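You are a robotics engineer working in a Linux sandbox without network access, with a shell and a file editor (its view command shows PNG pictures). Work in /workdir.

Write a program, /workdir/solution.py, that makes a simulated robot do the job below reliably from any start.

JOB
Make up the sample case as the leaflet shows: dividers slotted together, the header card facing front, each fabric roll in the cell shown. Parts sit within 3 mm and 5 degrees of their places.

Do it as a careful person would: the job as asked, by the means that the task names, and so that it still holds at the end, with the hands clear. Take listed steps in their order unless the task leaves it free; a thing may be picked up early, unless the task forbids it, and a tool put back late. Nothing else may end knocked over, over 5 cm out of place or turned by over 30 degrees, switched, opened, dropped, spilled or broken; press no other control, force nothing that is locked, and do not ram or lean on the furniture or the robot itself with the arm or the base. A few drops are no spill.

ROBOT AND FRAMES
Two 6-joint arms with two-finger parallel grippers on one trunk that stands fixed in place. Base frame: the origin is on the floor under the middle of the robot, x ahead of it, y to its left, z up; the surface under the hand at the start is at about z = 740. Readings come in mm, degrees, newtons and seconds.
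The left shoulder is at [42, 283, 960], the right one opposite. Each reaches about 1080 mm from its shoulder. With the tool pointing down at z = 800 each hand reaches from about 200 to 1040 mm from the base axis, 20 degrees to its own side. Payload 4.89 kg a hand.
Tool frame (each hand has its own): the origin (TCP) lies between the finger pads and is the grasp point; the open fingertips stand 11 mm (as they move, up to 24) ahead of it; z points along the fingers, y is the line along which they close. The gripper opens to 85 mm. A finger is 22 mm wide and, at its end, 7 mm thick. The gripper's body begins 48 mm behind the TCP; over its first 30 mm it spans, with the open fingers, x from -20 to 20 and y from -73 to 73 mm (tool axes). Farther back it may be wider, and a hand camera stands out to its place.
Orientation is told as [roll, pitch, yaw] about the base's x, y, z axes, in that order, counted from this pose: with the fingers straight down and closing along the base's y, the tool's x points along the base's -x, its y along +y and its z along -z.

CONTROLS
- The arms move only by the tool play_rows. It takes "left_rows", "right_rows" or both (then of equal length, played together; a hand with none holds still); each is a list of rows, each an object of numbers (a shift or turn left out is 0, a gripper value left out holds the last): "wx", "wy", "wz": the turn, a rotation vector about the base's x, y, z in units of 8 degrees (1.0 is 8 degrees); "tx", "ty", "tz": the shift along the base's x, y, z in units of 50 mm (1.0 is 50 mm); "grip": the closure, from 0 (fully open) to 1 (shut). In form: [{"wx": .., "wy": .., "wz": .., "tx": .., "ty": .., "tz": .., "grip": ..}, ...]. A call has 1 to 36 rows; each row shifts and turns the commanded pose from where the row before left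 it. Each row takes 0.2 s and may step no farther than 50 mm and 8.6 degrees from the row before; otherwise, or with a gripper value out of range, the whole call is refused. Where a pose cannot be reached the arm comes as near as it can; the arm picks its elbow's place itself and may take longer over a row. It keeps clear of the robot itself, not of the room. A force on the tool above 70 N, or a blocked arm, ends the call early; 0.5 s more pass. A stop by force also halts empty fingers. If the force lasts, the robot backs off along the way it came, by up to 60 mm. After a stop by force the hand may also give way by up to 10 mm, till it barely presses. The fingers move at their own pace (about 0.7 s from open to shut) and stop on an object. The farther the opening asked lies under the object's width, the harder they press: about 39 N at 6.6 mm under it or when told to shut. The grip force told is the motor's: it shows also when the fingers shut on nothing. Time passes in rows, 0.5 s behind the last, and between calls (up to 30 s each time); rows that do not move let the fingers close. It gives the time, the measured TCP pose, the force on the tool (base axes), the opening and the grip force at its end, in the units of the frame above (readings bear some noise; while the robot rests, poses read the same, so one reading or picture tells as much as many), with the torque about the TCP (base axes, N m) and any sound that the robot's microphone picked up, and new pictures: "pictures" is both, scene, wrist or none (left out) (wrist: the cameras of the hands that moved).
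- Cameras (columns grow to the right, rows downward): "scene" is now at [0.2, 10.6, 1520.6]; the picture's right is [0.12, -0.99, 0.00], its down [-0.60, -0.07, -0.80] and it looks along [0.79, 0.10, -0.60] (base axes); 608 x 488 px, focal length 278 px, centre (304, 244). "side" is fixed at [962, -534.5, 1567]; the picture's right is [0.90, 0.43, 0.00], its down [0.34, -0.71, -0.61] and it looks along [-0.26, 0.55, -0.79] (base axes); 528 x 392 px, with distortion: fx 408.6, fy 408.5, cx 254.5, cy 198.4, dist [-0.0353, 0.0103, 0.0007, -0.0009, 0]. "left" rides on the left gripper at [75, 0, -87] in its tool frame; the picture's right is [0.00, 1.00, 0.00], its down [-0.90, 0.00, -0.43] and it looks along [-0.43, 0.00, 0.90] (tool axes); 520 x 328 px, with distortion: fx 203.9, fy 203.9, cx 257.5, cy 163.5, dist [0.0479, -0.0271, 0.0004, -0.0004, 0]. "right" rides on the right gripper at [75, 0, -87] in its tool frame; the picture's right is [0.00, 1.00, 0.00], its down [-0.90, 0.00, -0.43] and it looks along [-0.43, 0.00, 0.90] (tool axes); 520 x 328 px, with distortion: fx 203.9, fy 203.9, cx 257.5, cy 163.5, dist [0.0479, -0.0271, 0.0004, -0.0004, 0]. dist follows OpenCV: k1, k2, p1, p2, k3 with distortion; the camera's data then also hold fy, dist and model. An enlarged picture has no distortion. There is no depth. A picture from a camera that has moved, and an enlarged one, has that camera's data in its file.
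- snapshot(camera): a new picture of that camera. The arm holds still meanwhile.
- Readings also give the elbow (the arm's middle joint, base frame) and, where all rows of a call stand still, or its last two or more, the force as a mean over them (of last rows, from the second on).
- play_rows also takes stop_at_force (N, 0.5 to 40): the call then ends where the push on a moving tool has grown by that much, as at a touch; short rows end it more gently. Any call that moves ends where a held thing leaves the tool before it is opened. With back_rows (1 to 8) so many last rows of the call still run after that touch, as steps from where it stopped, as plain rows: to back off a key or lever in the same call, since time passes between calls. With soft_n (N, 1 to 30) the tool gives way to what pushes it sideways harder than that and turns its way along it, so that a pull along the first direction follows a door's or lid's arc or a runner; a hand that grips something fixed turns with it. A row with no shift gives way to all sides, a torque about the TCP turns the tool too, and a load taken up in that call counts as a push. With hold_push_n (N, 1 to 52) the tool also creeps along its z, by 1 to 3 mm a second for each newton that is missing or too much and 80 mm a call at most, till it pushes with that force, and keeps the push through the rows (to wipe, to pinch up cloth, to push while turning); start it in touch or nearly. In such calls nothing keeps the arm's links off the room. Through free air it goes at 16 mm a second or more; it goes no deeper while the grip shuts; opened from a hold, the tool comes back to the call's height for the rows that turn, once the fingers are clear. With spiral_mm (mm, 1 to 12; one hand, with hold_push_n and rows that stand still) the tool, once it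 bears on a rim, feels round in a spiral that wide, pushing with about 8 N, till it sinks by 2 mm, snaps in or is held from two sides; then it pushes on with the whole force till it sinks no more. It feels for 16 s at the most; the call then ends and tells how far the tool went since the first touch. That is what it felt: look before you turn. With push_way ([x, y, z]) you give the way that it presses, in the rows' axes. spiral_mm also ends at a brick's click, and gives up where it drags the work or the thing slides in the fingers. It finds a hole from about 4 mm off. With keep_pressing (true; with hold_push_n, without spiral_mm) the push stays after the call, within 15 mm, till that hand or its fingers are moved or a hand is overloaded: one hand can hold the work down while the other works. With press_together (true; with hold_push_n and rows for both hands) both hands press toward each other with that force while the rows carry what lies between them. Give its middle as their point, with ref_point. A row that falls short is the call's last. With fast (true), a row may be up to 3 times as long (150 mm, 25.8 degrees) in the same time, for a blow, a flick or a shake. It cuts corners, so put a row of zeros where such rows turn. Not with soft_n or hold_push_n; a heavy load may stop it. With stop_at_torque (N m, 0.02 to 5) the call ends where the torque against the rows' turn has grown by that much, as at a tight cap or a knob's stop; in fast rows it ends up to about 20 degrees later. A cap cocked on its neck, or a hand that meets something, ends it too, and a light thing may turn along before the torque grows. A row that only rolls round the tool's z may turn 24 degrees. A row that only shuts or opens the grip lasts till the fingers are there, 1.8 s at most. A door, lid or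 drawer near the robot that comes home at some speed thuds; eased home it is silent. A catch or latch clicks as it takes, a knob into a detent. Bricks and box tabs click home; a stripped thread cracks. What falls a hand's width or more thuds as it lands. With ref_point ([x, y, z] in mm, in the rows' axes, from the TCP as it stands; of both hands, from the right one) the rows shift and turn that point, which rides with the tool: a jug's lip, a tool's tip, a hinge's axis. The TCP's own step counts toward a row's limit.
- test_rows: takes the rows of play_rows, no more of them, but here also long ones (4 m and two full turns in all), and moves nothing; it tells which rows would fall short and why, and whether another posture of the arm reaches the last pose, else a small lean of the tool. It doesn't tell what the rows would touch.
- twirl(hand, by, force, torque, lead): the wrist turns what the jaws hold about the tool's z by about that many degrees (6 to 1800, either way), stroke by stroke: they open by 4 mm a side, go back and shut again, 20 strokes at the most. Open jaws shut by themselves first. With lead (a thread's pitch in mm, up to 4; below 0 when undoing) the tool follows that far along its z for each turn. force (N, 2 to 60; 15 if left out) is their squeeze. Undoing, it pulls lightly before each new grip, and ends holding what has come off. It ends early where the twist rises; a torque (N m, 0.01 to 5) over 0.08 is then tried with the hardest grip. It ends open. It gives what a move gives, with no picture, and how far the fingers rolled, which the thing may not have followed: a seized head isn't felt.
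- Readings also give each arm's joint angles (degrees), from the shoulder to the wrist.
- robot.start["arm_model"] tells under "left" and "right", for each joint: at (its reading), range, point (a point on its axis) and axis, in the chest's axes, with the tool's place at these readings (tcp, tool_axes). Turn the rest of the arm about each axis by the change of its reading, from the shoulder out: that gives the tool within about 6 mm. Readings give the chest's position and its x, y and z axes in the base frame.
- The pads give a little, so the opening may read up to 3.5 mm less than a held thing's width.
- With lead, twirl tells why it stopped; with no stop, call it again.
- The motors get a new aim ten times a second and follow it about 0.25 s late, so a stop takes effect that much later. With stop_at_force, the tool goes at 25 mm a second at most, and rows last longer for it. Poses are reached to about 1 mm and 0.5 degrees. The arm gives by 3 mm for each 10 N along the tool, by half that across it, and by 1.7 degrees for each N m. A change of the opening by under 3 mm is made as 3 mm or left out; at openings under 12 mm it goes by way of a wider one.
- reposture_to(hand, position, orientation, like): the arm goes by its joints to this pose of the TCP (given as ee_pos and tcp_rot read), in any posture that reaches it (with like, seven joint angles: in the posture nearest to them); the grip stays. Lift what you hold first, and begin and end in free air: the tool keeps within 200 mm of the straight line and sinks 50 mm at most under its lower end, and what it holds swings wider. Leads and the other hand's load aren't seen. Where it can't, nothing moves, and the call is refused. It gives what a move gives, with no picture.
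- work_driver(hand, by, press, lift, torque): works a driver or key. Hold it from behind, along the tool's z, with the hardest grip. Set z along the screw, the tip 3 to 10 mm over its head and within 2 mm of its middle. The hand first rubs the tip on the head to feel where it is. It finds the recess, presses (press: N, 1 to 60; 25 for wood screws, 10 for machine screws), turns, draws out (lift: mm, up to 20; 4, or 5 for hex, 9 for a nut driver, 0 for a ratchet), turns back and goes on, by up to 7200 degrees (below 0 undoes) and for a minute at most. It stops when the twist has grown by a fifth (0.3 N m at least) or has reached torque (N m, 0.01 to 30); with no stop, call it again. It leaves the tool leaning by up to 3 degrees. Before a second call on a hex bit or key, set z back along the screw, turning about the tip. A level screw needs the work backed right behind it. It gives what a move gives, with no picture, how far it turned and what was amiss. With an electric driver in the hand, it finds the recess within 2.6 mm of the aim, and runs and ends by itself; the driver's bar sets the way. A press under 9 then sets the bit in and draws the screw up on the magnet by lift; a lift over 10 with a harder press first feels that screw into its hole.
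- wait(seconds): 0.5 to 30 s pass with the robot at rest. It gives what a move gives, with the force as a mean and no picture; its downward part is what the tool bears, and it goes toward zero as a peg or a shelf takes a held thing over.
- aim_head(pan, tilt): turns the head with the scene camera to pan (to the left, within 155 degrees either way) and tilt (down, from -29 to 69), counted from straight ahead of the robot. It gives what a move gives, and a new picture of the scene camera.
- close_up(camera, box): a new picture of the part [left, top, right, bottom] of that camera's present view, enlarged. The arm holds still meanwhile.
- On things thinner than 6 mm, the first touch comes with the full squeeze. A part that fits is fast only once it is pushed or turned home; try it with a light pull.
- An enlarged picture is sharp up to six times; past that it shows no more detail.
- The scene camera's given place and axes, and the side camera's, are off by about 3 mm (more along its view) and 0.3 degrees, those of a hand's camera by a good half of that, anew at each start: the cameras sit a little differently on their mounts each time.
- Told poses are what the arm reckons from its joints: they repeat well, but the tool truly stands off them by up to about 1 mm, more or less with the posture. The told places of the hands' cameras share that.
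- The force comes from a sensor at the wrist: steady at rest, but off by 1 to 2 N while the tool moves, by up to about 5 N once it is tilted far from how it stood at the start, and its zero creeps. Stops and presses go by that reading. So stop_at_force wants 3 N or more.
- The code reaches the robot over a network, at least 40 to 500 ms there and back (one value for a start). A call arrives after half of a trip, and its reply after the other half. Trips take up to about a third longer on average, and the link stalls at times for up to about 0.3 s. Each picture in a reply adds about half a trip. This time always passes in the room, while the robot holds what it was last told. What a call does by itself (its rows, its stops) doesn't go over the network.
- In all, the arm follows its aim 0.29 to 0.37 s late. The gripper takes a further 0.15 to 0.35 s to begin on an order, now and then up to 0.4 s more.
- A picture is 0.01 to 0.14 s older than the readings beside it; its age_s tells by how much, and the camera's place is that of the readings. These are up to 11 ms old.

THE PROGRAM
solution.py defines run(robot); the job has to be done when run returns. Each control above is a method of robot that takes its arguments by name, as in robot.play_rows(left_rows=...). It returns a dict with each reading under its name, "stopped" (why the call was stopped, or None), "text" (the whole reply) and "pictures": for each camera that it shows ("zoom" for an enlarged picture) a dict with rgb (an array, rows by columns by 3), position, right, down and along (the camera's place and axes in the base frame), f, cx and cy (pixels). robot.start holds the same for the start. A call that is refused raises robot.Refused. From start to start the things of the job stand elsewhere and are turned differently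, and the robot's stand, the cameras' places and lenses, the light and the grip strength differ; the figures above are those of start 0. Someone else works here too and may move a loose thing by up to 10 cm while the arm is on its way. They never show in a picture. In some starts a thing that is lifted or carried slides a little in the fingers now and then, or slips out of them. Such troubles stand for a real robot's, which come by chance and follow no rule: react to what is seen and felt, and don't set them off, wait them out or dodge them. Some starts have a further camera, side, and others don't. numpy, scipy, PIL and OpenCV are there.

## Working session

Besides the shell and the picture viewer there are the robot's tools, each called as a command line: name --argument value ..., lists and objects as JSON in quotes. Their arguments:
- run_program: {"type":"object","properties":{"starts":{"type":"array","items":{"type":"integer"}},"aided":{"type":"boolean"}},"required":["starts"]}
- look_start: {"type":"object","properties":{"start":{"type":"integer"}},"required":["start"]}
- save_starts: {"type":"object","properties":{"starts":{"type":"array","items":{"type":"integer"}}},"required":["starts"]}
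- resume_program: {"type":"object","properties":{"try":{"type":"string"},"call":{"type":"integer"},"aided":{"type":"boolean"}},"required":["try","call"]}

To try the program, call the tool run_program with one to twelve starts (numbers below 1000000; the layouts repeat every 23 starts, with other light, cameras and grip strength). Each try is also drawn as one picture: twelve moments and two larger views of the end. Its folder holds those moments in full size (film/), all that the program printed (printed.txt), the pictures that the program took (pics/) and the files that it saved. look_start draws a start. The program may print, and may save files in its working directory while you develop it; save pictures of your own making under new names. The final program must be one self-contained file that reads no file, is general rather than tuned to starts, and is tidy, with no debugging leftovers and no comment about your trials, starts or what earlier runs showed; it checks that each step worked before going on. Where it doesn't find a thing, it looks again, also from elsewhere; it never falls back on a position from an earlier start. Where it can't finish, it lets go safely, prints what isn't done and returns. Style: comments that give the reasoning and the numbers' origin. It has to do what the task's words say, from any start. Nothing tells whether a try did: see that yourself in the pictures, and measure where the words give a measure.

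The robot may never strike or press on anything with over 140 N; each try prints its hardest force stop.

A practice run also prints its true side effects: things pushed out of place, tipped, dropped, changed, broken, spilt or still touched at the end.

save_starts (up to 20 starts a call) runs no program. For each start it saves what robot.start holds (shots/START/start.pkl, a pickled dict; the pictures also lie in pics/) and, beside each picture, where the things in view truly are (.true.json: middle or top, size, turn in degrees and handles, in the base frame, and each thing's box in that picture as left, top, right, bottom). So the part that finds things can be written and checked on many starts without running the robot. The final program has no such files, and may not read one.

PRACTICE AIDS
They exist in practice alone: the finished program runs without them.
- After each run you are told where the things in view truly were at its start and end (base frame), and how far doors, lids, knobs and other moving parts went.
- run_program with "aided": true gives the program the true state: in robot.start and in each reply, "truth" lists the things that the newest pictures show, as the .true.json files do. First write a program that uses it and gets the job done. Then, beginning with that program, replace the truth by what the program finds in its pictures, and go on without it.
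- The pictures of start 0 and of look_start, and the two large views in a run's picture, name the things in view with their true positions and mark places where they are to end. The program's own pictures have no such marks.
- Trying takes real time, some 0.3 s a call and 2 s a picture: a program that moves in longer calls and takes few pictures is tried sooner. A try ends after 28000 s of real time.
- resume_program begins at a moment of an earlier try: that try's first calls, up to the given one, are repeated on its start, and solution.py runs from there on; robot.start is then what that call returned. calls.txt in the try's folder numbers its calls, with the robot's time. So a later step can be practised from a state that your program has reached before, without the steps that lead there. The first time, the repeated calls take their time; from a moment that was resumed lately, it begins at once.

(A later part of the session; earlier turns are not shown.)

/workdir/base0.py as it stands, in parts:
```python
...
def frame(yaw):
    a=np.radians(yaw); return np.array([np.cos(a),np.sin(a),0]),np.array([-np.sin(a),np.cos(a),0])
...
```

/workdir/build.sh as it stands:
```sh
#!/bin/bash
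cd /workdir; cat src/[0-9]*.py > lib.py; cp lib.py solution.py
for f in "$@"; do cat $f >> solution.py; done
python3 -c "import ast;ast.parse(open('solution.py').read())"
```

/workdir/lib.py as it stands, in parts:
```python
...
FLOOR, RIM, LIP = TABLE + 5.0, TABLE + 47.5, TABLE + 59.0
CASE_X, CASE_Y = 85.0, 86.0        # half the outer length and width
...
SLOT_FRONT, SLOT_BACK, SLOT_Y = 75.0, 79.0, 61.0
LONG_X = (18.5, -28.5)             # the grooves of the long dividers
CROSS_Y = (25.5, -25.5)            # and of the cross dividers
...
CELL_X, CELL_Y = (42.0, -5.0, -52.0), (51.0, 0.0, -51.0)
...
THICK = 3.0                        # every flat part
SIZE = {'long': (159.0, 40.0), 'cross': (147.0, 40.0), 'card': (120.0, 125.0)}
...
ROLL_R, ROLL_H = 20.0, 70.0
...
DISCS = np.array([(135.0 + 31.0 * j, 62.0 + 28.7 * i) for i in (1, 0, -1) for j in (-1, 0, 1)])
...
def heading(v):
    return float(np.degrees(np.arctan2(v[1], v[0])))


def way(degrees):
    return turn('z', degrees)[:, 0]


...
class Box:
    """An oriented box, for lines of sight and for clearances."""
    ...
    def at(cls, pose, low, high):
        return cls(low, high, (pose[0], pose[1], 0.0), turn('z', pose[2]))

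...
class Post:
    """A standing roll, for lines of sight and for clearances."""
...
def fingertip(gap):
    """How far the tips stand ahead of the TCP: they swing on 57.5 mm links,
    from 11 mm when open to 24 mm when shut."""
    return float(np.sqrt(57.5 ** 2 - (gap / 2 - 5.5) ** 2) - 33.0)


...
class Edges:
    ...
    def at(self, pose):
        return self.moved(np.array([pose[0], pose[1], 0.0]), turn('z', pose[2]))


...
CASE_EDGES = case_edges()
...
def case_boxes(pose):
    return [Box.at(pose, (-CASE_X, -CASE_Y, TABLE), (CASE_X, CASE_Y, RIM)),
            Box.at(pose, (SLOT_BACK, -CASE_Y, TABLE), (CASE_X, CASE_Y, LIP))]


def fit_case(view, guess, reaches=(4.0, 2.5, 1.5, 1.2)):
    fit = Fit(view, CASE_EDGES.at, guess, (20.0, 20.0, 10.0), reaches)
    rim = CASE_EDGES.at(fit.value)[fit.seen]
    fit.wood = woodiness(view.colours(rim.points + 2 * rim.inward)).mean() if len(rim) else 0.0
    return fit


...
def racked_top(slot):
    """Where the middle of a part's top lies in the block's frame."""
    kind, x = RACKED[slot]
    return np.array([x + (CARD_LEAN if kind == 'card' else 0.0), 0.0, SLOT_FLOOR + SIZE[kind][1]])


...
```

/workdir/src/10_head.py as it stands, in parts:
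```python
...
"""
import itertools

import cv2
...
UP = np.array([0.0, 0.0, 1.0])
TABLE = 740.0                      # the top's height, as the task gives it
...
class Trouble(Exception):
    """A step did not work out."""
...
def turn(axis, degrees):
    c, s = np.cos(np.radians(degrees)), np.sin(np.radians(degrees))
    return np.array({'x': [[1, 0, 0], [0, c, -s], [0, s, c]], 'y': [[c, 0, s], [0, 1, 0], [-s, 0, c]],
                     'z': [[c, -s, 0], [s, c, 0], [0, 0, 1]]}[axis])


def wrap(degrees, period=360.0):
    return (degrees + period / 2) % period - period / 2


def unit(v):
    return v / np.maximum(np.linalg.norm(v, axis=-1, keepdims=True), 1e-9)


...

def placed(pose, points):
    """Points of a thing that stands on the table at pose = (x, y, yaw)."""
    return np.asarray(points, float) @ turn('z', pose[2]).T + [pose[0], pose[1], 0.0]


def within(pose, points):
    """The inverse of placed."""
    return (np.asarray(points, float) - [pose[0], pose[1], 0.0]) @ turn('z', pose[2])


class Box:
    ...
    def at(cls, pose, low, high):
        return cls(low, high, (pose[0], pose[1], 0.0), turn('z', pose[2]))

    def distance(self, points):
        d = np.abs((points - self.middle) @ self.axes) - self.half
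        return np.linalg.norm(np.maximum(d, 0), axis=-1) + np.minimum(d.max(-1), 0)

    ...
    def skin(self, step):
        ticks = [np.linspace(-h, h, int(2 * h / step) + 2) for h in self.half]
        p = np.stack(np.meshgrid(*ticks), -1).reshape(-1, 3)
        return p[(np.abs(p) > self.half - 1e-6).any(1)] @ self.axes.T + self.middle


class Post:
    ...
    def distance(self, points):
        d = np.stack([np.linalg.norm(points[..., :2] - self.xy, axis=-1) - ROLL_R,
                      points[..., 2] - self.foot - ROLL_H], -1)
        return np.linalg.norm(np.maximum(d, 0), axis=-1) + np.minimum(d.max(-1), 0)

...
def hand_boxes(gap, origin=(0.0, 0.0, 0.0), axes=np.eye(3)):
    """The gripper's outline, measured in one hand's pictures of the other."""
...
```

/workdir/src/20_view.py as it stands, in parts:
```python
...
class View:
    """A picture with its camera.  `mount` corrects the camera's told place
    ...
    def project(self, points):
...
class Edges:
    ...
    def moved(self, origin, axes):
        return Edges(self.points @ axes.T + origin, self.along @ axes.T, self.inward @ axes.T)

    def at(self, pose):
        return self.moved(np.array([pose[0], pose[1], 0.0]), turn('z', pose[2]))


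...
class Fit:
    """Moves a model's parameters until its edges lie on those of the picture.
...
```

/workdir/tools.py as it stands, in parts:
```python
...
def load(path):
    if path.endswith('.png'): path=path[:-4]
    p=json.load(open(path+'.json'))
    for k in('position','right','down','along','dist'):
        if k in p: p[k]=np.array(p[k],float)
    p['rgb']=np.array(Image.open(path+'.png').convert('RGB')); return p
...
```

```bash
cd /workdir
python3 - <<'E'
s=open('/workdir/src/10_head.py').read()
s=s.replace('''def placed(pose, points):
    """Points of a thing that stands on the table at pose = (x, y, yaw)."""
    return np.asarray(points, float) @ turn('z', pose[2]).T + [pose[0], pose[1], 0.0]


def within(pose, points):
    """The inverse of placed."""
    return (np.asarray(points, float) - [pose[0], pose[1], 0.0]) @ turn('z', pose[2])
''','''def origin_of(pose):
    """A thing on the table has the pose (x, y, yaw).  A fourth number, if
    given, is how much higher than expected a camera sees it."""
    return np.array([pose[0], pose[1], pose[3] if len(pose) > 3 else 0.0])


def placed(pose, points):
    """A thing's own points, in the base frame."""
    return np.asarray(points, float) @ turn('z', pose[2]).T + origin_of(pose)


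def within(pose, points):
    """The inverse of placed."""
    return (np.asarray(points, float) - origin_of(pose)) @ turn('z', pose[2])
''')
s=s.replace("return cls(low, high, (pose[0], pose[1], 0.0), turn('z', pose[2]))","return cls(low, high, origin_of(pose), turn('z', pose[2]))")
s=s.replace('''        p = np.stack(np.meshgrid(*ticks), -1).reshape(-1, 3)
        return p[(np.abs(p) > self.half - 1e-6).any(1)] @ self.axes.T + self.middle
''','''        p = np.stack(np.meshgrid(*ticks), -1).reshape(-1, 3)
        return p[(np.abs(p) > self.half - 1e-6).any(1)] @ self.axes.T + self.middle
''')
s=s.replace("import itertools\n","import functools\nimport itertools\n")
open('/workdir/src/10_head.py','w').write(s)
s=open('/workdir/src/20_view.py').read()
s=s.replace("return self.moved(np.array([pose[0], pose[1], 0.0]), turn('z', pose[2]))","return self.moved(origin_of(pose), turn('z', pose[2]))")
open('/workdir/src/20_view.py','w').write(s)
s=open('/workdir/src/30_case.py').read()
s=s.replace("fit = Fit(view, CASE_EDGES.at, guess, (20.0, 20.0, 10.0), reaches)","fit = Fit(view, CASE_EDGES.at, np.append(guess[:3], 0.0), (20.0, 20.0, 10.0, 2.0), reaches)")
open('/workdir/src/30_case.py','w').write(s)
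E
cat > src/50_arm.py <<'E'


# ---------------------------------------------------------------- the arms

# From robot.start['arm_model']: the first joints' axes, upper arm plus forearm,
# how far the wrist stands beside them, and the last two links.
SHOULDER = {'left': np.array([60.0, 420.0, 960.0]), 'right': np.array([60.0, -420.0, 960.0])}
ARM_LENGTH, WRIST_ASIDE, WRIST_LINK, TOOL_LENGTH = 817.0, 134.0, 100.0, 242.0
WRIST_RANGE = 165.0                # the last joint turns 175 degrees either way
# Here neither arm stands between the head and the table.
PARKED = {'left': (430.0, 480.0, 1060.0), 'right': (430.0, -520.0, 1060.0)}


def tool_pose(position, yaw, lean=0.0):
    """A hand's pose is x, y, z, roll, pitch, yaw as the robot tells them.  With
    a lean the fingers point forward along `yaw`, and still close level."""
    return np.array([*position, 0.0, -lean, yaw])


def tool_axes(pose):
    return turn('z', pose[5]) @ turn('y', pose[4]) @ turn('x', pose[3]) @ np.diag([-1.0, 1.0, -1.0])


def shifted(pose, shift):
    return pose + np.append(shift, np.zeros(3))


def arm_plane(side, wrist):
    """The heading (in radians) of the upright plane in which an arm bends."""
    aside = np.arcsin(WRIST_ASIDE / np.maximum(np.hypot(wrist[..., 0], wrist[..., 1]), WRIST_ASIDE))
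    return np.arctan2(wrist[..., 1], wrist[..., 0]) + (aside if side == 'left' else -aside)


def slack(side, positions, pointing=-UP):
    """How much of the arm's length is to spare with the TCP at these places."""
    wrist = positions - TOOL_LENGTH * pointing - SHOULDER[side]
    plane = arm_plane(side, wrist)
    normal = np.stack([-np.sin(plane), np.cos(plane), 0 * plane], -1)
    end = wrist - WRIST_LINK * unit(np.cross(pointing, normal))
    return ARM_LENGTH - np.sqrt((end ** 2).sum(-1) - (end * normal).sum(-1) ** 2)


def reaches(side, pose, spare=5.0):
    pointing = tool_axes(pose)[:, 2]
    plane = np.degrees(arm_plane(side, pose[:3] - TOOL_LENGTH * pointing - SHOULDER[side]))
    return slack(side, pose[:3], pointing) >= spare and abs(pose[5] - plane) <= WRIST_RANGE


def drawn_in(side, pose, spare=3.0):
    """The pose, drawn toward the shoulder as far as is needed to reach it."""
    for _ in range(3):
        missing = max(spare - slack(side, pose[:3], tool_axes(pose)[:, 2]), 0.0)
        pose = shifted(pose, missing * unit((SHOULDER[side] - pose[:3]) * (1, 1, 0)))
    return pose


def between(a, b, step, degrees=8.0):
    """Evenly spaced poses after a, up to b."""
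    n = int(max(np.linalg.norm((b - a)[:3]) / step, np.linalg.norm((b - a)[3:]) / degrees)) + 1
    return [a + (b - a) * k / n for k in range(1, n + 1)]


@functools.lru_cache(None)
def hand_skin(gap, step):
    points = np.vstack([box.skin(step) for box in hand_boxes(gap)])
    return points[points[:, 2] > -135]             # the rest stays above everything


def clearance(pose, points, things):
    """The least distance from points that ride with the tool to these things."""
    points = points @ tool_axes(pose).T + pose[:3]
    points = points[points[:, 2] < points[:, 2].min() + 170]
    return min([points[:, 2].min() - TABLE] + [thing.distance(points).min() for thing in things])


def zoom(robot, camera, whole, point, radius):
    """An enlarged picture round a point; `whole` is the camera's present view."""
    size = np.array([whole.width, whole.height], float)
    ring = whole.project(point + radius * np.vstack([whole.axes[:2], -whole.axes[:2]]))
    half = size * np.clip((np.ptp(ring, axis=0) / size).max() / 2, 1 / 12, 0.5)
    low = np.clip((ring.min(0) + ring.max(0)) / 2 - half, 0, size - 2 * half)
    return robot.close_up(camera=camera, box=[float(v) for v in (*low, *(low + 2 * half))])['pictures']['zoom']


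class Arm:
    def __init__(self, robot, side):
        self.robot, self.side = robot, side
        self.read(robot.start)
        self.aim = self.pose.copy()                # the commanded pose, which the rows start from
        self.mount = np.zeros(6)
        self.lens = robot.start['pictures'][side]
        self.camera = {k: (np.array(self.lens[k]) - (self.pose[:3] if k == 'position' else 0)) @ tool_axes(self.pose)
                       for k in ('position', 'right', 'down', 'along')}

    def read(self, reply):
        def reading(name):
            return np.array(reply[f'{self.side}_{name}'], float)

        self.pose = np.append(reading('ee_pos'), reading('tcp_rot'))
        joints = reading('joint angles')
        rough = joints[6] - joints[0]              # the wrist tells which turn the yaw is in
        self.pose[5] = rough + wrap(self.pose[5] - rough)
        self.gap, self.force = float(reading('finger_gap')), reading('ft_force')

    def play(self, poses, gap=None, **options):
        """One row for each pose.  Gives why the robot stopped early, if it did."""
        for first in range(0, len(poses), 36):
            rows = []
            for pose in poses[first:first + 36]:
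                spin = Rotation.from_matrix(tool_axes(pose) @ tool_axes(self.aim).T).as_rotvec(degrees=True)
                row = dict(zip(('tx', 'ty', 'tz', 'wx', 'wy', 'wz'), [*(pose - self.aim)[:3] / 50, *spin / 8]))
                if gap is not None:
                    row['grip'] = 1 - gap / 85
                rows.append({k: float(v) for k, v in row.items()})
                self.aim = pose
            reply = self.robot.play_rows(**{f'{self.side}_rows': rows}, **options)
            self.read(reply)
            if reply['stopped']:
                self.aim = self.pose.copy()
                return reply['stopped']
        self.short = np.linalg.norm((self.aim - self.pose)[:3])
        # The joints stick, so the tool may rest this far from its aim, but no farther.
        play = np.array([1.0, 1.0, 1.0, 0.6, 0.6, 0.6])
        self.aim = self.pose + np.clip(self.aim - self.pose, -play, play)
        return None

    def move(self, *goals, step=40.0, gap=None):
        """Through free air, by way of these poses."""
        corners = [self.aim] + list(goals)
        poses = [drawn_in(self.side, p) for a, b in zip(corners, corners[1:]) for p in between(a, b, step)]
        stopped = self.play(poses, gap)
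        if stopped or self.short > 8:
            raise Trouble(f'the {self.side} hand did not get there: {stopped or "it fell short"}')

    def feel(self, shift, force=5.0):
        """Slowly by `shift`, ending at a touch.  Gives the part of the way that is left."""
        goal = shifted(self.aim, shift)
        self.play(between(self.aim, goal, 4.0), stop_at_force=force)
        return float((goal - self.pose)[:3] @ unit(np.asarray(shift, float)))

    def grip(self, gap):
        self.play([self.aim], gap)
        return self.gap

    def predicted_view(self):
        axes = tool_axes(self.pose)
        return View({**self.lens, **{k: axes @ v + (self.pose[:3] if k == 'position' else 0)
                                     for k, v in self.camera.items()}})

    def look(self, point=None, radius=None, blockers=()):
        """The hand camera's picture: enlarged round a point, or else whole."""
        if point is None:
            picture = self.robot.snapshot(camera=self.side)['pictures'][self.side]
        else:
            picture = zoom(self.robot, self.side, self.predicted_view(), point, radius)
        hand = hand_boxes(self.gap, self.pose[:3], tool_axes(self.pose))[:-2]     # without the camera itself
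        return View(picture, self.mount, hand + list(blockers))
E
./build.sh; python3 - <<'E'
import sys; sys.path.insert(0,'/workdir')
from lib import *
import pickle
d=pickle.load(open('/workdir/shots/0/start.pkl','rb'))
print(d['arm_model']['right'])
print({k:(v if k!='rgb' else v.shape) for k,v in d['pictures']['left'].items()})
for z in (800,850,880,940,1000):
    print(z,[r for r in range(850,1050) if slack('left',np.array([60.+r,420,z]))>=0][-1],[r for r in range(850,1100) if slack('right',np.array([60.+r,-420,z]),tool_axes(tool_pose((0,0,0),0,25))[:,2])>=0][-1])
print(len(hand_skin(40,3.0)),len(hand_skin(40,10.0)))
E
```

```text
{'at': [-7.74, 13.96, 0.0, 95.42, 109.33, 90.0, -7.81], 'range': [[-170.0, 170.0], [-95.0, 112.0], [0.0, 0.0], [2.0, 164.0], [-66.0, 273.0], [-170.0, 170.0], [-175.0, 175.0]], 'point': [[60.0, -420.0, 0.0], [78.6, -283.3, 0.0], [78.6, -283.3, 0.0], [162.5, -426.9, 412.5], [528.9, -476.7, 282.4], [546.0, -350.8, 282.4], [645.0, -364.3, 182.3]], 'axis': [[0.0, 0.0, 1.0], [0.1347, 0.9909, 0.0], [0.0, 0.0, 0.0], [0.1347, 0.9909, 0.0], [-0.1347, -0.9909, 0.0], [-0.9909, 0.1347, 0.001], [-0.001, 0.0002, -1.0]], 'slides': [False, False, False, False, False, False, False], 'tcp': [644.9, -364.3, 40.2], 'tool_axes': [[-1.0, -0.0011, 0.001], [-0.0011, 1.0, 0.0002], [-0.001, 0.0002, -1.0]]}
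{'position': array([ 575.4,  206.6, 1116.5]), 'right': array([ 0.0013,  1.    , -0.0011]), 'down': array([ 9.026e-01, -6.000e-04,  4.304e-01]), 'along': array([ 0.4304, -0.0015, -0.9026]), 'f': 203.9, 'cx': 257.5, 'cy': 163.5, 'fy': 203.9, 'dist': array([ 0.0479, -0.0271,  0.0004, -0.0004,  0.    ]), 'model': 'radial', 'age_s': 0.033, 'rgb': (328, 520, 3)}
800 922 1019
850 916 1017
880 910 1014
940 896 1004
1000 877 990
12543 1417
```

```bash
cd /workdir && python3 - <<'E'
s=open('/workdir/src/50_arm.py').read()
s=s.replace("""        rough = joints[6] - joints[0]              # the wrist tells which turn the yaw is in
""","""        # The first and the last joint tell which full turn the yaw is in.
        rough = (joints[6] - joints[0]) * (1 if self.side == 'left' else -1)
""")
open('/workdir/src/50_arm.py','w').write(s)
E
cat > src/60_plan.py <<'E'


# ---------------------------------------------------------------- planning

# Where the flat parts go in the case: kind, x, y, and the hand's yaw against the
# case's.  The hand's camera then looks along the part, from the right or the front.
SEATS = (('long', LONG_X[0], 0.0, 90.0), ('long', LONG_X[1], 0.0, 90.0),
         ('card', (SLOT_FRONT + SLOT_BACK) / 2, 0.0, 90.0),
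         ('cross', CELL_X[1], CROSS_Y[0], 0.0), ('cross', CELL_X[1], CROSS_Y[1], 0.0))
# The slot that each is taken from.  The card leaves the block before the cross
# dividers, as it stands where the gripper has to be for them.
TAKEN_FROM = (0, 1, 4, 3, 2)
PART_DEPTH = 16.0                  # of the fingertips under a flat part's top

# The cells, numbered like DISCS, are filled away from the card and from the left.
# A hand that leans in from the front right then has no roll under it.
CELLS = np.array([(x, y, 0.0) for x in CELL_X for y in CELL_Y])
FILL_ORDER = (0, 1, 3, 2, 4, 6, 5, 8, 7)
ROLL_DEPTH = 15.0                  # of the fingertips under a roll's top
LEANS = (25.0, 30.0, 34.0)         # more would bring the camera down onto other rolls
PICK_GAP, RELEASE_GAP = 52.0, 46.0

# The middles of the front and side walls, and the hand's yaw to pinch each.
WALLS = ((-79.5, 0.0, 90.0), (CELL_X[1], 80.5, 0.0), (CELL_X[1], -80.5, 0.0))
WALL_GAP, WALL_GRIP_Z = 30.0, RIM + 8.0


def part_grip(top, yaw):
    return tool_pose(top + (fingertip(THICK) - PART_DEPTH) * UP, yaw)


def seat_box(case, seat):
    kind, x, y, yaw = seat
    length, height = SIZE[kind]
    return Box((-length / 2, -THICK / 2, FLOOR), (length / 2, THICK / 2, FLOOR + height),
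               placed(case, (x, y, 0.0)), turn('z', case[2] + yaw))


def roll_grip(top, yaw, lean):
    """The hand's pose on a standing roll whose top's middle is `top`."""
    pose = tool_pose(top - ROLL_DEPTH * UP - 1.5 * way(yaw), yaw, lean)
    return shifted(pose, -fingertip(2 * ROLL_R) * tool_axes(pose)[:, 2])


def best_roll_grip(top, yaws, leans, gap, things, side='right'):
    """The grip with most room round it, and that room.  More than 8 mm is of
    no use, so the order of `leans` and `yaws` then decides."""
    near = [t for t in things if t.distance(top) < 190]
    best = (-99.0, None)
    for lean, yaw in itertools.product(leans, yaws):
        pose = roll_grip(top, yaw, lean)
        if reaches(side, shifted(pose, 40 * UP), 4.0):
            room = min(8.0, *(clearance(shifted(pose, up * UP), hand_skin(gap, 4.0), near) for up in (0, 40)))
            if room > best[0] + 0.5:
                best = (room, pose)
            if room == 8.0:
                break
    return best


def pick_yaws(top):
    outward = heading(top - SHOULDER['right'])
    return [outward + 10.0 * k for k in sorted(range(-11, 12), key=abs)]


def block_pull(block):
    """How far the block has to come along its own x to bring the card in reach."""
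    for pull in np.arange(0.0, 200.0, 5.0):
        if slack('left', placed(block, racked_top(4) + (-pull, 0.0, 45.0))) >= 8:
            return pull
    raise Trouble('the card is out of reach')


def case_slack(xy, yaw):
    """The least slack of either arm in the work on a case that stands so."""
    def there(point):
        return np.concatenate([xy, 0 * xy[..., :1]], -1) + placed((0, 0, yaw), point)

    card = slack('left', there((SEATS[2][1], 0.0, LIP + SIZE['card'][1] + 25)))
    poses = [roll_grip(cell + (FLOOR + 2 * ROLL_H + 15) * UP, 40.0, LEANS[0]) for cell in CELLS[:3]]
    pointing = turn('z', yaw) @ tool_axes(poses[0])[:, 2]
    return np.min([card] + [slack('right', there(pose[:3]), pointing) for pose in poses], 0)


def case_is_workable(case):
    return abs(wrap(case[2])) < 35 and case_slack(case[:2], case[2]) >= 3


def rectangle_distance(points, low, high):
    middle, half = (np.array(high) + low) / 2, (np.array(high) - low) / 2
    d = np.abs(points - middle) - half
    return np.hypot(*np.maximum(d, 0).T).T + np.minimum(d.max(-1), 0)


def case_routes(case, marks, edge):
    """Ways to drag the case to where it faces the robot within both arms' reach,
    the cheapest first, each as (wall, poses of the case).  `marks` are rows of
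    x, y, radius that it has to keep off, and `edge` is the table's front edge.
    The search runs over a lattice of poses, 8 mm by 8 mm by 6 degrees (which
    moves a wall's middle by 8 mm too); a step costs more the closer it comes
    to something."""
    ticks = 8.0 * np.arange(-26, 27)
    xy = np.stack(np.meshgrid(case[0] + ticks, case[1] + ticks, indexing='ij'), -1)
    span = 36 if abs(wrap(case[2])) > 45 else 10
    yaws = wrap(case[2]) + 6.0 * np.arange(-span, span + 1)
    start = (span, 26, 26)
    room, ready, hand_room = [], [], []
    for yaw in yaws:
        local = (marks[:, :2] - xy[:, :, None]) @ turn('z', yaw)[:2, :2]
        front = xy[..., 0] - CASE_X * abs(way(yaw)[0]) - CASE_Y * abs(way(yaw)[1])
        room.append(np.minimum((rectangle_distance(local, (-CASE_X, -CASE_Y), (CASE_X, CASE_Y)) - marks[:, 2]).min(-1),
                               front - edge + 10))
        ready.append((case_slack(xy, yaw) >= 12) & (abs(wrap(yaw) - 5) <= 27))
        hand_room.append([])
        for x, y, _ in WALLS:
            outer_finger = np.array([x, y]) * 1.2
            grip = np.dstack([xy + placed((0, 0, yaw), (x, y, 0))[:2], np.full(xy.shape[:2], WALL_GRIP_Z)])
            free = (np.linalg.norm(local - outer_finger, axis=-1) - marks[:, 2]).min(-1) - 12
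            hand_room[-1].append(np.where(slack('left', grip) >= 3, free, -99))
    room, ready, hand_room = np.array(room), np.array(ready), np.moveaxis(hand_room, 1, 0)
    lengths = np.linalg.norm(np.indices((3, 3, 3)) - 1, axis=0)
    # Of the goals, those are better that stand square and have room all round.
    unfit = np.where(ready & (room > 10), 0.3 * np.maximum(35 - room, 0) + 0.1 * np.abs(wrap(yaws) - 5)[:, None, None], 1e6)
    routes = []
    for wall, free in zip(WALLS, np.minimum(hand_room, room)):
        toll = np.where(free >= np.clip(free[start], 0, 5), (np.maximum(22 - free, 0) / 6) ** 2, 1e6)
        if toll[start] >= 1e6:
            continue
        cost, before = np.full(toll.shape, 1e6), None
        cost[start] = 0.0
        while before is None or (cost < before - 0.01).any():
            before = cost
            cost = np.minimum(cost, ndimage.grey_erosion(cost, structure=-lengths, mode='constant', cval=1e6) + toll)
        total = cost + unfit
        for goal in np.argwhere((total == ndimage.minimum_filter(total, 5)) & (total < 1e6)):
            cells = [goal]
            while cost[tuple(cells[-1])] > 0:
                around = np.clip(cells[-1] + np.argwhere(lengths > 0) - 1, 0, np.array(cost.shape) - 1)
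                around = around[cost[tuple(around.T)] < cost[tuple(cells[-1])]]
                cells.append(around[np.argmin(cost[tuple(around.T)] + np.linalg.norm(around - cells[-1], axis=1))])
            routes.append((total[tuple(goal)], wall, np.array([(*xy[i, j], yaws[k]) for k, i, j in cells[::-1]])))
    return [route[1:] for route in sorted(routes, key=lambda route: route[0])]


def outline(pose, low, high, step=10.0):
    """Marks along a rectangle's sides."""
    points = Box.at(pose, (*low, 0.0), (*high, 0.0)).skin(step)
    points = np.unique(points[rectangle_distance(within(pose, points)[:, :2], low, high) > -0.1].round(1), axis=0)
    return points * (1, 1, 0)
E
./build.sh; cat > t_plan.py <<'E'
from lib import *
import json,time,pickle,sys
np.set_printoptions(suppress=True,linewidth=200,precision=1)
case=np.array([0,0,0.])
if 'cells' in sys.argv:
  case=np.array([760,0,0.])
  for lean in LEANS:
    things=case_boxes(case)+[seat_box(case,s) for s in SEATS]
    for c in FILL_ORDER:
        top=placed(case,CELLS[c]+(FLOOR+ROLL_H)*UP)
        print(lean,c,[round(min(clearance(shifted(roll_grip(top,y,lean),u*UP),hand_skin(RELEASE_GAP,3.0),things) for u in(0,20,40)),1) for y in range(-10,91,10)])
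        things.append(Post(top,FLOOR))
  sys.exit()
for s in range(23):
    t=json.load(open(f'shots/{s}/pics/000_scene.true.json'))['things']
    c=[x for x in t if x['name']=='sample case'][0]; case=np.array(c['centre'][:2]+[wrap(c['yaw']+90)])
    c=[x for x in t if x['name']=='header card'][0]; y=wrap(c['yaw']+90); block=np.append(np.array(c['centre'][:2])-77*way(y)[:2],y)
    rolls=np.array([x['centre'][:2] for x in t if x['name']=='fabric roll'])
    pull=block_pull(block)
    edge=case[0]-275 if s not in (6,22) else 622
    marks=np.vstack([np.c_[rolls,np.full(9,20.)],outline(block,(-100-pull,-80),(100,80)),outline((case[0]+150,0,0),(0,-400),(1,400))])
    t0=time.time(); R=case_routes(case,marks,edge); t0=time.time()-t0
    if not R: print(s,'NO ROUTE',case,pull); continue
    wall,path=R[0]; g=path[-1]
    room=min((rectangle_distance(within(p,marks*(1,1,0))[:,:2],(-85,-86),(85,86))-marks[:,2]).min() for p in path)
    things=case_boxes(g)+[seat_box(g,x) for x in SEATS]
    t1=time.time(); out=[]
    for i,r in enumerate(rolls):
        top=np.append(r,810.)
        rm,p=best_roll_grip(top,pick_yaws(top),LEANS,PICK_GAP,things+[Post(q) for j,q in enumerate(rolls) if j!=i])
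        if rm<8 or p[4]!=-25: out.append((r.astype(int).tolist(),round(rm,1),None if p is None else (round(p[5]-heading(top-SHOULDER['right'])),-p[4])))
    print(s,case,'ok' if case_is_workable(case) else '','pull',pull,'->',g,'wall',wall[:2],len(path),len(R),'room %.0f'%room,'%.1fs %.1fs'%(t0,time.time()-t1),out)
E
python3 t_plan.py cells; python3 t_plan.py
```

```text
25.0 0 [np.float64(8.6), np.float64(8.6), np.float64(8.6), np.float64(8.6), np.float64(8.6), np.float64(4.4), np.float64(-1.3), np.float64(-1.5), np.float64(-1.5), np.float64(-1.5), np.float64(-1.1)]
25.0 1 [np.float64(-5.3), np.float64(-4.5), np.float64(-3.7), np.float64(-0.1), np.float64(2.4), np.float64(4.4), np.float64(-1.3), np.float64(-1.5), np.float64(-1.5), np.float64(-1.5), np.float64(-1.1)]
25.0 3 [np.float64(8.6), np.float64(8.6), np.float64(8.6), np.float64(8.6), np.float64(8.6), np.float64(7.9), np.float64(2.9), np.float64(-1.2), np.float64(-3.7), np.float64(-6.1), np.float64(-8.1)]
25.0 2 [np.float64(-5.3), np.float64(-4.5), np.float64(-3.7), np.float64(-0.1), np.float64(2.4), np.float64(6.3), np.float64(6.7), np.float64(3.5), np.float64(1.3), np.float64(-1.4), np.float64(-1.1)]
25.0 4 [np.float64(-5.3), np.float64(-4.5), np.float64(-3.7), np.float64(-0.1), np.float64(2.4), np.float64(6.3), np.float64(2.9), np.float64(-1.2), np.float64(-3.7), np.float64(-6.1), np.float64(-8.1)]
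25.0 6 [np.float64(8.6), np.float64(8.6), np.float64(8.6), np.float64(8.6), np.float64(8.6), np.float64(7.9), np.float64(2.9), np.float64(-1.2), np.float64(-3.7), np.float64(-6.1), np.float64(-8.1)]
25.0 5 [np.float64(-5.3), np.float64(-4.5), np.float64(-3.7), np.float64(-0.1), np.float64(2.4), np.float64(6.3), np.float64(2.9), np.float64(-1.2), np.float64(-3.7), np.float64(-6.1), np.float64(-8.1)]
25.0 8 [np.float64(8.6), np.float64(8.6), np.float64(8.6), np.float64(8.6), np.float64(8.6), np.float64(7.9), np.float64(2.9), np.float64(-1.2), np.float64(-3.7), np.float64(-6.1), np.float64(-8.1)]
25.0 7 [np.float64(-5.3), np.float64(-4.5), np.float64(-5.3), np.float64(-6.6), np.float64(-4.9), np.float64(-3.0), np.float64(-0.3), np.float64(-1.2), np.float64(-3.7), np.float64(-6.1), np.float64(-8.1)]
30.0 0 [np.float64(7.8), np.float64(7.8), np.float64(7.8), np.float64(7.8), np.float64(7.8), np.float64(7.2), np.float64(-0.3), np.float64(-1.5), np.float64(-1.5), np.float64(-1.5), np.float64(-1.1)]
30.0 1 [np.float64(-5.3), np.float64(-4.5), np.float64(-3.4), np.float64(0.5), np.float64(2.8), np.float64(6.8), np.float64(-0.3), np.float64(-1.4), np.float64(-1.5), np.float64(-1.5), np.float64(-1.1)]
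30.0 3 [np.float64(7.8), np.float64(7.8), np.float64(7.8), np.float64(7.8), np.float64(7.8), np.float64(7.8), np.float64(3.4), np.float64(-0.8), np.float64(-3.5), np.float64(-5.7), np.float64(-7.9)]
30.0 2 [np.float64(-5.3), np.float64(-4.5), np.float64(-3.4), np.float64(0.5), np.float64(2.8), np.float64(6.8), np.float64(7.2), np.float64(3.7), np.float64(2.1), np.float64(-1.4), np.float64(-1.0)]
30.0 4 [np.float64(-5.3), np.float64(-4.5), np.float64(-3.4), np.float64(0.5), np.float64(2.8), np.float64(6.8), np.float64(3.4), np.float64(-0.8), np.float64(-3.5), np.float64(-5.7), np.float64(-7.9)]
30.0 6 [np.float64(7.8), np.float64(7.8), np.float64(7.8), np.float64(7.8), np.float64(7.8), np.float64(7.8), np.float64(3.4), np.float64(-0.8), np.float64(-3.5), np.float64(-5.7), np.float64(-7.9)]
30.0 5 [np.float64(-5.3), np.float64(-4.5), np.float64(-3.4), np.float64(0.5), np.float64(2.8), np.float64(6.8), np.float64(3.4), np.float64(-0.8), np.float64(-3.5), np.float64(-5.7), np.float64(-7.9)]
30.0 8 [np.float64(7.8), np.float64(7.8), np.float64(7.8), np.float64(7.8), np.float64(7.8), np.float64(7.8), np.float64(3.4), np.float64(-0.8), np.float64(-3.5), np.float64(-5.7), np.float64(-7.9)]
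30.0 7 [np.float64(-5.3), np.float64(-4.5), np.float64(-5.3), np.float64(-7.1), np.float64(-5.5), np.float64(-4.5), np.float64(-2.0), np.float64(-0.8), np.float64(-3.5), np.float64(-5.7), np.float64(-7.9)]
34.0 0 [np.float64(7.1), np.float64(7.1), np.float64(7.1), np.float64(7.1), np.float64(7.1), np.float64(7.1), np.float64(1.5), np.float64(-1.5), np.float64(-1.5), np.float64(-1.5), np.float64(-1.1)]
34.0 1 [np.float64(-5.3), np.float64(-4.5), np.float64(-3.1), np.float64(0.7), np.float64(3.2), np.float64(7.1), np.float64(1.5), np.float64(-1.4), np.float64(-1.5), np.float64(-1.5), np.float64(-1.1)]
34.0 3 [np.float64(7.1), np.float64(7.1), np.float64(7.1), np.float64(7.1), np.float64(7.1), np.float64(7.1), np.float64(3.8), np.float64(-0.4), np.float64(-3.2), np.float64(-5.4), np.float64(-7.8)]
34.0 2 [np.float64(-5.3), np.float64(-4.5), np.float64(-3.1), np.float64(0.7), np.float64(3.2), np.float64(7.1), np.float64(7.1), np.float64(4.0), np.float64(2.7), np.float64(-1.5), np.float64(-1.0)]
34.0 4 [np.float64(-5.3), np.float64(-4.5), np.float64(-3.1), np.float64(0.7), np.float64(3.2), np.float64(7.1), np.float64(3.8), np.float64(-0.4), np.float64(-3.2), np.float64(-5.4), np.float64(-7.8)]
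34.0 6 [np.float64(7.1), np.float64(7.1), np.float64(7.1), np.float64(7.1), np.float64(7.1), np.float64(7.1), np.float64(3.8), np.float64(-0.4), np.float64(-3.2), np.float64(-5.4), np.float64(-7.8)]
34.0 5 [np.float64(-5.3), np.float64(-4.5), np.float64(-3.1), np.float64(0.7), np.float64(3.2), np.float64(7.1), np.float64(3.8), np.float64(-0.4), np.float64(-3.2), np.float64(-5.4), np.float64(-7.8)]
34.0 8 [np.float64(7.1), np.float64(7.1), np.float64(7.1), np.float64(7.1), np.float64(7.1), np.float64(7.1), np.float64(3.8), np.float64(-0.4), np.float64(-3.2), np.float64(-5.4), np.float64(-7.8)]
34.0 7 [np.float64(-5.3), np.float64(-4.5), np.float64(-5.3), np.float64(-7.2), np.float64(-6.2), np.float64(-5.1), np.float64(-3.2), np.float64(-0.4), np.float64(-3.2), np.float64(-5.4), np.float64(-7.8)]
0 [789. -10. -11.]  pull 0.0 -> [765.  -2.  13.] wall (-79.5, 0.0) 5 3 room 36 2.7s 0.3s []
1 [785.  23.   3.]  pull 10.0 -> [777.  31.   9.] wall (-79.5, 0.0) 2 9 room 34 2.3s 0.1s []
2 [ 835.  128. -179.]  pull 0.0 -> [ 827.  104. -329.] wall (-79.5, 0.0) 26 6 room 28 8.1s 0.1s [([928, -131], np.float64(8.0), (-20, np.float64(25.0)))]
3 [852. 106.   0.]  pull 35.0 -> [812. 114.   6.] wall (-79.5, 0.0) 6 3 room 25 2.6s 0.1s []
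4 [830. -20.   1.]  pull 0.0 -> [742. -20.   1.] wall (-79.5, 0.0) 12 2 room 34 2.5s 0.1s []
5 [890.  70.  -6.]  pull 0.0 -> [802.  70.  18.] wall (-5.0, 80.5) 12 2 room 28 2.4s 0.1s []
6 [818. -58. 175.]  pull 0.0 -> [746. -58.  25.] wall (-5.0, -80.5) 29 3 room 14 7.7s 0.1s []
7 [853. -20.   0.]  pull 60.0 -> [749. -20.   6.] wall (-79.5, 0.0) 14 2 room 46 2.3s 0.1s []
8 [888. -57.  -2.]  pull 0.0 -> [720. -49.  -2.] wall (-79.5, 0.0) 22 2 room 21 2.1s 0.2s []
9 [832.   8. -13.]  pull 0.0 -> [752.  16. -19.] wall (-79.5, 0.0) 11 6 room 18 2.2s 0.1s []
10 [821.  20.  -1.]  pull 0.0 -> [781.  36.  11.] wall (-79.5, 0.0) 6 4 room 21 2.2s 0.1s []
11 [768.  19.  -7.] ok pull 0.0 -> [768.  19.   5.] wall (-79.5, 0.0) 3 3 room 39 2.1s 0.1s []
12 [855. -25.  -5.]  pull 30.0 -> [743. -25.   1.] wall (-79.5, 0.0) 15 2 room 17 2.3s 0.1s []
13 NO ROUTE [823.  11.   6.] 0.0
14 [874.  62. -18.]  pull 25.0 -> [810.  62.  30.] wall (-5.0, -80.5) 9 4 room 10 2.5s 0.1s []
15 [795. 113.  -2.] ok pull 0.0 -> [795. 121.   4.] wall (-79.5, 0.0) 2 3 room 23 2.7s 0.2s [([837, -20], np.float64(7.9), (20, np.float64(25.0)))]
16 [851. 157. -15.]  pull 0.0 -> [819. 141.   9.] wall (-79.5, 0.0) 5 6 room 33 2.2s 0.2s [([894, -1], np.float64(7.6), (20, np.float64(25.0)))]
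17 [824. -31.   7.]  pull 10.0 -> [736. -15. -17.] wall (-79.5, 0.0) 12 3 room 10 2.3s 0.1s []
18 [ 843.  126. -177.]  pull 0.0 -> [ 787.  110. -339.] wall (-79.5, 0.0) 28 12 room 16 8.6s 0.1s []
19 [831.  51.  -8.]  pull 0.0 -> [783.  51.   4.] wall (-79.5, 0.0) 7 3 room 40 2.3s 0.2s []
20 [764.  74.  -6.] ok pull 0.0 -> [756.  66.  -6.] wall (-79.5, 0.0) 2 3 room 23 2.4s 0.1s []
21 [842. 121. -10.]  pull 0.0 -> [810. 121.   2.] wall (-79.5, 0.0) 5 3 room 35 2.5s 0.1s []
22 [801.  43.  78.]  pull 0.0 -> [785.  43.  30.] wall (-79.5, 0.0) 9 3 room 19 8.8s 0.1s []
```

```bash
cd /workdir && python3 - <<'E'
s=open('/workdir/src/60_plan.py').read()
s=s.replace("FILL_ORDER = (0, 1, 3, 2, 4, 6, 5, 8, 7)","FILL_ORDER = (0, 1, 3, 2, 4, 6, 5, 7, 8)")
s=s.replace("LEANS = (25.0, 30.0, 34.0)         #","LEANS = (28.0, 34.0)               #")
s=s.replace('''PART_DEPTH = 16.0                  # of the fingertips under a flat part's top
''','''PART_DEPTH = 16.0                  # of the fingertips under a flat part's top
CARD_TILT = -25.0                  # a lean toward the left shoulder adds 50 mm of reach
''')
s=s.replace('''def part_grip(top, yaw):
    return tool_pose(top + (fingertip(THICK) - PART_DEPTH) * UP, yaw)
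''','''def part_grip(kind, top, yaw):
    """The hand's pose on a flat part whose top's middle is `top`."""
    pose = tool_pose(top - PART_DEPTH * UP, yaw, CARD_TILT if kind == 'card' else 0.0)
    return shifted(pose, -fingertip(THICK) * tool_axes(pose)[:, 2])
''')
s=s.replace('''        if slack('left', placed(block, racked_top(4) + (-pull, 0.0, 45.0))) >= 8:
''','''        if reaches('left', part_grip('card', placed(block, racked_top(4) + (-pull, 0.0, 35.0)), block[2] + 90), 8.0):
''')
a=s.index('def case_slack'); b=s.index('def case_is_workable')
s=s[:a]+'''def case_slack(xy, yaw):
    """The least slack of either arm in the work on a case that stands so: it is
    least above the parts and the cells at the back."""
    poses = [('left', part_grip(kind, np.array([x, y, LIP + SIZE[kind][1] + 10]), turned))
             for kind, x, y, turned in SEATS]
    poses += [('right', roll_grip(cell + (FLOOR + 2 * ROLL_H + 10) * UP, 40.0, LEANS[0])) for cell in CELLS[:3]]
    ground = np.concatenate([xy, 0 * xy[..., :1]], -1)
    return np.min([slack(side, ground + placed((0, 0, yaw), pose[:3]), turn('z', yaw) @ tool_axes(pose)[:, 2])
                   for side, pose in poses], 0)


'''+s[b:]
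a=s.index('def case_routes'); b=s.index('def outline')
s=s[:a]+'''def drag_room(xy, yaw, marks, wall):
    """How far each of `marks` (points in the plan) is from a case at xy and yaw,
    or from the finger that stands outside this wall of it."""
    local = (marks - xy[..., None, :]) @ turn('z', yaw)[:2, :2]
    return np.minimum(rectangle_distance(local, (-CASE_X, -CASE_Y), (CASE_X, CASE_Y)),
                      np.linalg.norm(local - 1.2 * np.array(wall[:2]), axis=-1) - 12)


def case_routes(case, fixed, rolls, edge):
    """Ways to drag the case to where it faces the robot within both arms' reach,
    the cheapest first, each as (wall, poses of the case).  It has to keep off
    the points `fixed` and behind the table's front edge; rolls are only costly
    to run into, as they can be set aside.  The search runs over a lattice of
    poses, 8 mm by 8 mm by 6 degrees (which moves a wall's middle by 8 mm too),
    and a step costs more the closer it comes to something."""
    ticks, never = 8.0 * np.arange(-22, 23), 1e6
    xy = np.stack(np.meshgrid(case[0] + ticks, case[1] + ticks, indexing='ij'), -1)
    span = 36 if abs(wrap(case[2])) > 45 else 10
    yaws = wrap(case[2]) + 6.0 * np.arange(-span, span + 1)
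    start, routes = (span, 22, 22), []
    askew = np.abs(wrap(yaws) - 5)[:, None, None]
    ready = np.array([case_slack(xy, yaw) >= 12 for yaw in yaws]) & (askew <= 25)
    inside = np.array([xy[..., 0] - np.abs(way(yaw)[:2]) @ (CASE_X, CASE_Y) - edge + 10 for yaw in yaws])
    lengths = np.linalg.norm(np.indices((3, 3, 3)) - 1, axis=0)
    for wall in WALLS:
        grips = np.array([np.dstack([xy, 0 * xy[..., 0]]) + placed((0, 0, yaw), (*wall[:2], WALL_GRIP_Z))
                          for yaw in yaws])
        free = np.minimum(inside, [drag_room(xy, yaw, fixed, wall).min(-1) for yaw in yaws])
        open_ = (free >= np.clip(free[start], -5, 6)) & (slack('left', grips) >= 3)
        if not open_[start]:
            continue
        room = np.minimum(free, [drag_room(xy, yaw, rolls, wall).min(-1, initial=99) - ROLL_R for yaw in yaws])
        toll = np.where(open_, (np.clip(22 - room, 0, 22) / 6) ** 2, never)
        cost, before = np.full(toll.shape, never), None
        cost[start] = 0.0
        while before is None or (cost < before - 0.01).any():
            before = cost
            cost = np.minimum(cost, ndimage.grey_erosion(cost, structure=-lengths, mode='nearest') + toll)
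        # Of the goals, those are better that stand square and have room all round.
        total = np.where(ready & (free > 10), cost + 0.3 * np.clip(35 - room, 0, 35) + 0.1 * askew, never)
        for goal in np.argwhere((total == ndimage.minimum_filter(total, 5)) & (total < never)):
            cells = [goal]
            while cost[tuple(cells[-1])] > 0:
                around = np.clip(cells[-1] + np.argwhere(lengths > 0) - 1, 0, np.array(cost.shape) - 1)
                around = around[cost[tuple(around.T)] < cost[tuple(cells[-1])]]
                cells.append(around[np.argmin(cost[tuple(around.T)] + np.linalg.norm(around - cells[-1], axis=1))])
            routes.append((total[tuple(goal)], wall, np.array([(*xy[i, j], yaws[k]) for k, i, j in cells[::-1]])))
    return [route[1:] for route in sorted(routes, key=lambda route: route[0])]


def outline(pose, low, high):
    """Points, 12 mm apart, along the sides of a rectangle in a thing's plan."""
    corners = np.array([low, (low[0], high[1]), high, (high[0], low[1]), low], float)
    sides = [np.linspace(a, b, int(np.linalg.norm(b - a) / 12) + 1, endpoint=False) for a, b in zip(corners, corners[1:])]
    return np.vstack(sides) @ turn('z', pose[2])[:2, :2].T + pose[:2]
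'''
open('/workdir/src/60_plan.py','w').write(s)
s=open('/workdir/t_plan.py').read()
s=s.replace("marks=np.vstack([np.c_[rolls,np.full(9,20.)],outline(block,(-100-pull,-80),(100,80)),outline((case[0]+150,0,0),(0,-400),(1,400))])","fixed=np.vstack([outline(block,(-100-pull,-80),(100,80)),outline((case[0]+150,case[1],0),(0,-210),(1,210))])")
s=s.replace("case_routes(case,marks,edge)","case_routes(case,fixed,rolls,edge)")
s=s.replace("room=min((rectangle_distance(within(p,marks*(1,1,0))[:,:2],(-85,-86),(85,86))-marks[:,2]).min() for p in path)","room=min(drag_room(p[:2],p[2],fixed,wall).min() for p in path); r2=min(drag_room(p[:2],p[2],rolls,wall).min()-20 for p in path)")
s=s.replace("'room %.0f'%room","'room %.0f %.0f'%(room,r2)").replace("p[4]!=-25","p[4]!=-28").replace("rm<8","rm<7").replace("round(rm,1)","float(round(rm,1))").replace("-p[4]","float(-p[4])")
open('/workdir/t_plan.py','w').write(s)
E
./build.sh; python3 t_plan.py
```

```text
0 [789. -10. -11.] ok pull 0.0 -> [789. -10.  -5.] wall (-79.5, 0.0) 2 3 room 39 36 2.1s 0.4s []
1 [785.  23.   3.] ok pull 0.0 -> [785.  23.   3.] wall (-79.5, 0.0) 1 7 room 50 43 2.2s 0.1s []
2 [ 835.  128. -179.]  pull 0.0 -> [ 827.  104. -335.] wall (-79.5, 0.0) 27 6 room 28 31 7.1s 0.1s []
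3 [852. 106.   0.] ok pull 105.0 -> [844.  98.   0.] wall (-79.5, 0.0) 2 3 room 25 43 2.3s 0.1s []
4 [830. -20.   1.]  pull 0.0 -> [830. -20.   7.] wall (-79.5, 0.0) 2 3 room 36 35 2.0s 0.1s []
5 [890.  70.  -6.]  pull 0.0 -> [874.  78.  12.] wall (-79.5, 0.0) 4 2 room 37 50 2.1s 0.1s []
6 [818. -58. 175.]  pull 0.0 -> [754. -42. 343.] wall (-5.0, -80.5) 32 3 room 9 14 6.4s 0.1s []
7 [853. -20.   0.]  pull 35.0 -> [829. -12.   6.] wall (-79.5, 0.0) 4 2 room 36 46 1.9s 0.1s []
8 [888. -57.  -2.]  pull 0.0 -> [808. -57.   4.] wall (-79.5, 0.0) 11 2 room 31 21 1.9s 0.2s []
9 [832.   8. -13.]  pull 5.0 -> [824.  -8.   5.] wall (-79.5, 0.0) 4 5 room 18 30 2.0s 0.1s []
10 [821.  20.  -1.] ok pull 0.0 -> [821.  28.  -1.] wall (-79.5, 0.0) 2 3 room 40 29 2.0s 0.1s []
11 [768.  19.  -7.] ok pull 0.0 -> [768.  19.  -7.] wall (-79.5, 0.0) 1 3 room 51 39 2.1s 0.1s []
12 [855. -25.  -5.]  pull 25.0 -> [823. -33.   7.] wall (-79.5, 0.0) 5 2 room 17 19 2.0s 0.1s []
13 [823.  11.   6.] ok pull 0.0 -> [815. -13.   0.] wall (-79.5, 0.0) 4 3 room -2 27 2.0s 0.1s []
14 [874.  62. -18.]  pull 20.0 -> [850.  54.   6.] wall (-79.5, 0.0) 5 4 room 23 25 2.1s 0.1s []
15 [795. 113.  -2.] ok pull 0.0 -> [795. 121.   4.] wall (-79.5, 0.0) 2 3 room 27 23 2.0s 0.2s []
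16 [851. 157. -15.]  pull 0.0 -> [835. 141.   3.] wall (-79.5, 0.0) 4 3 room 46 33 2.0s 0.2s []
17 [824. -31.   7.] ok pull 0.0 -> [824. -31.   7.] wall (-79.5, 0.0) 1 4 room 31 42 1.8s 0.1s []
18 [ 843.  126. -177.]  pull 10.0 -> [ 787.  110. -339.] wall (-5.0, 80.5) 28 9 room 17 16 6.9s 0.1s []
19 [831.  51.  -8.]  pull 0.0 -> [831.  51.  -2.] wall (-79.5, 0.0) 2 3 room 41 52 2.1s 0.2s []
20 [764.  74.  -6.] ok pull 0.0 -> [756.  66.  -6.] wall (-79.5, 0.0) 2 3 room 23 31 1.9s 0.2s []
21 [842. 121. -10.]  pull 0.0 -> [842. 121.  -4.] wall (-79.5, 0.0) 2 3 room 36 47 2.0s 0.1s []
22 [801.  43.  78.]  pull 0.0 -> [785.  43.  30.] wall (-79.5, 0.0) 9 3 room 20 19 7.1s 0.1s []
```

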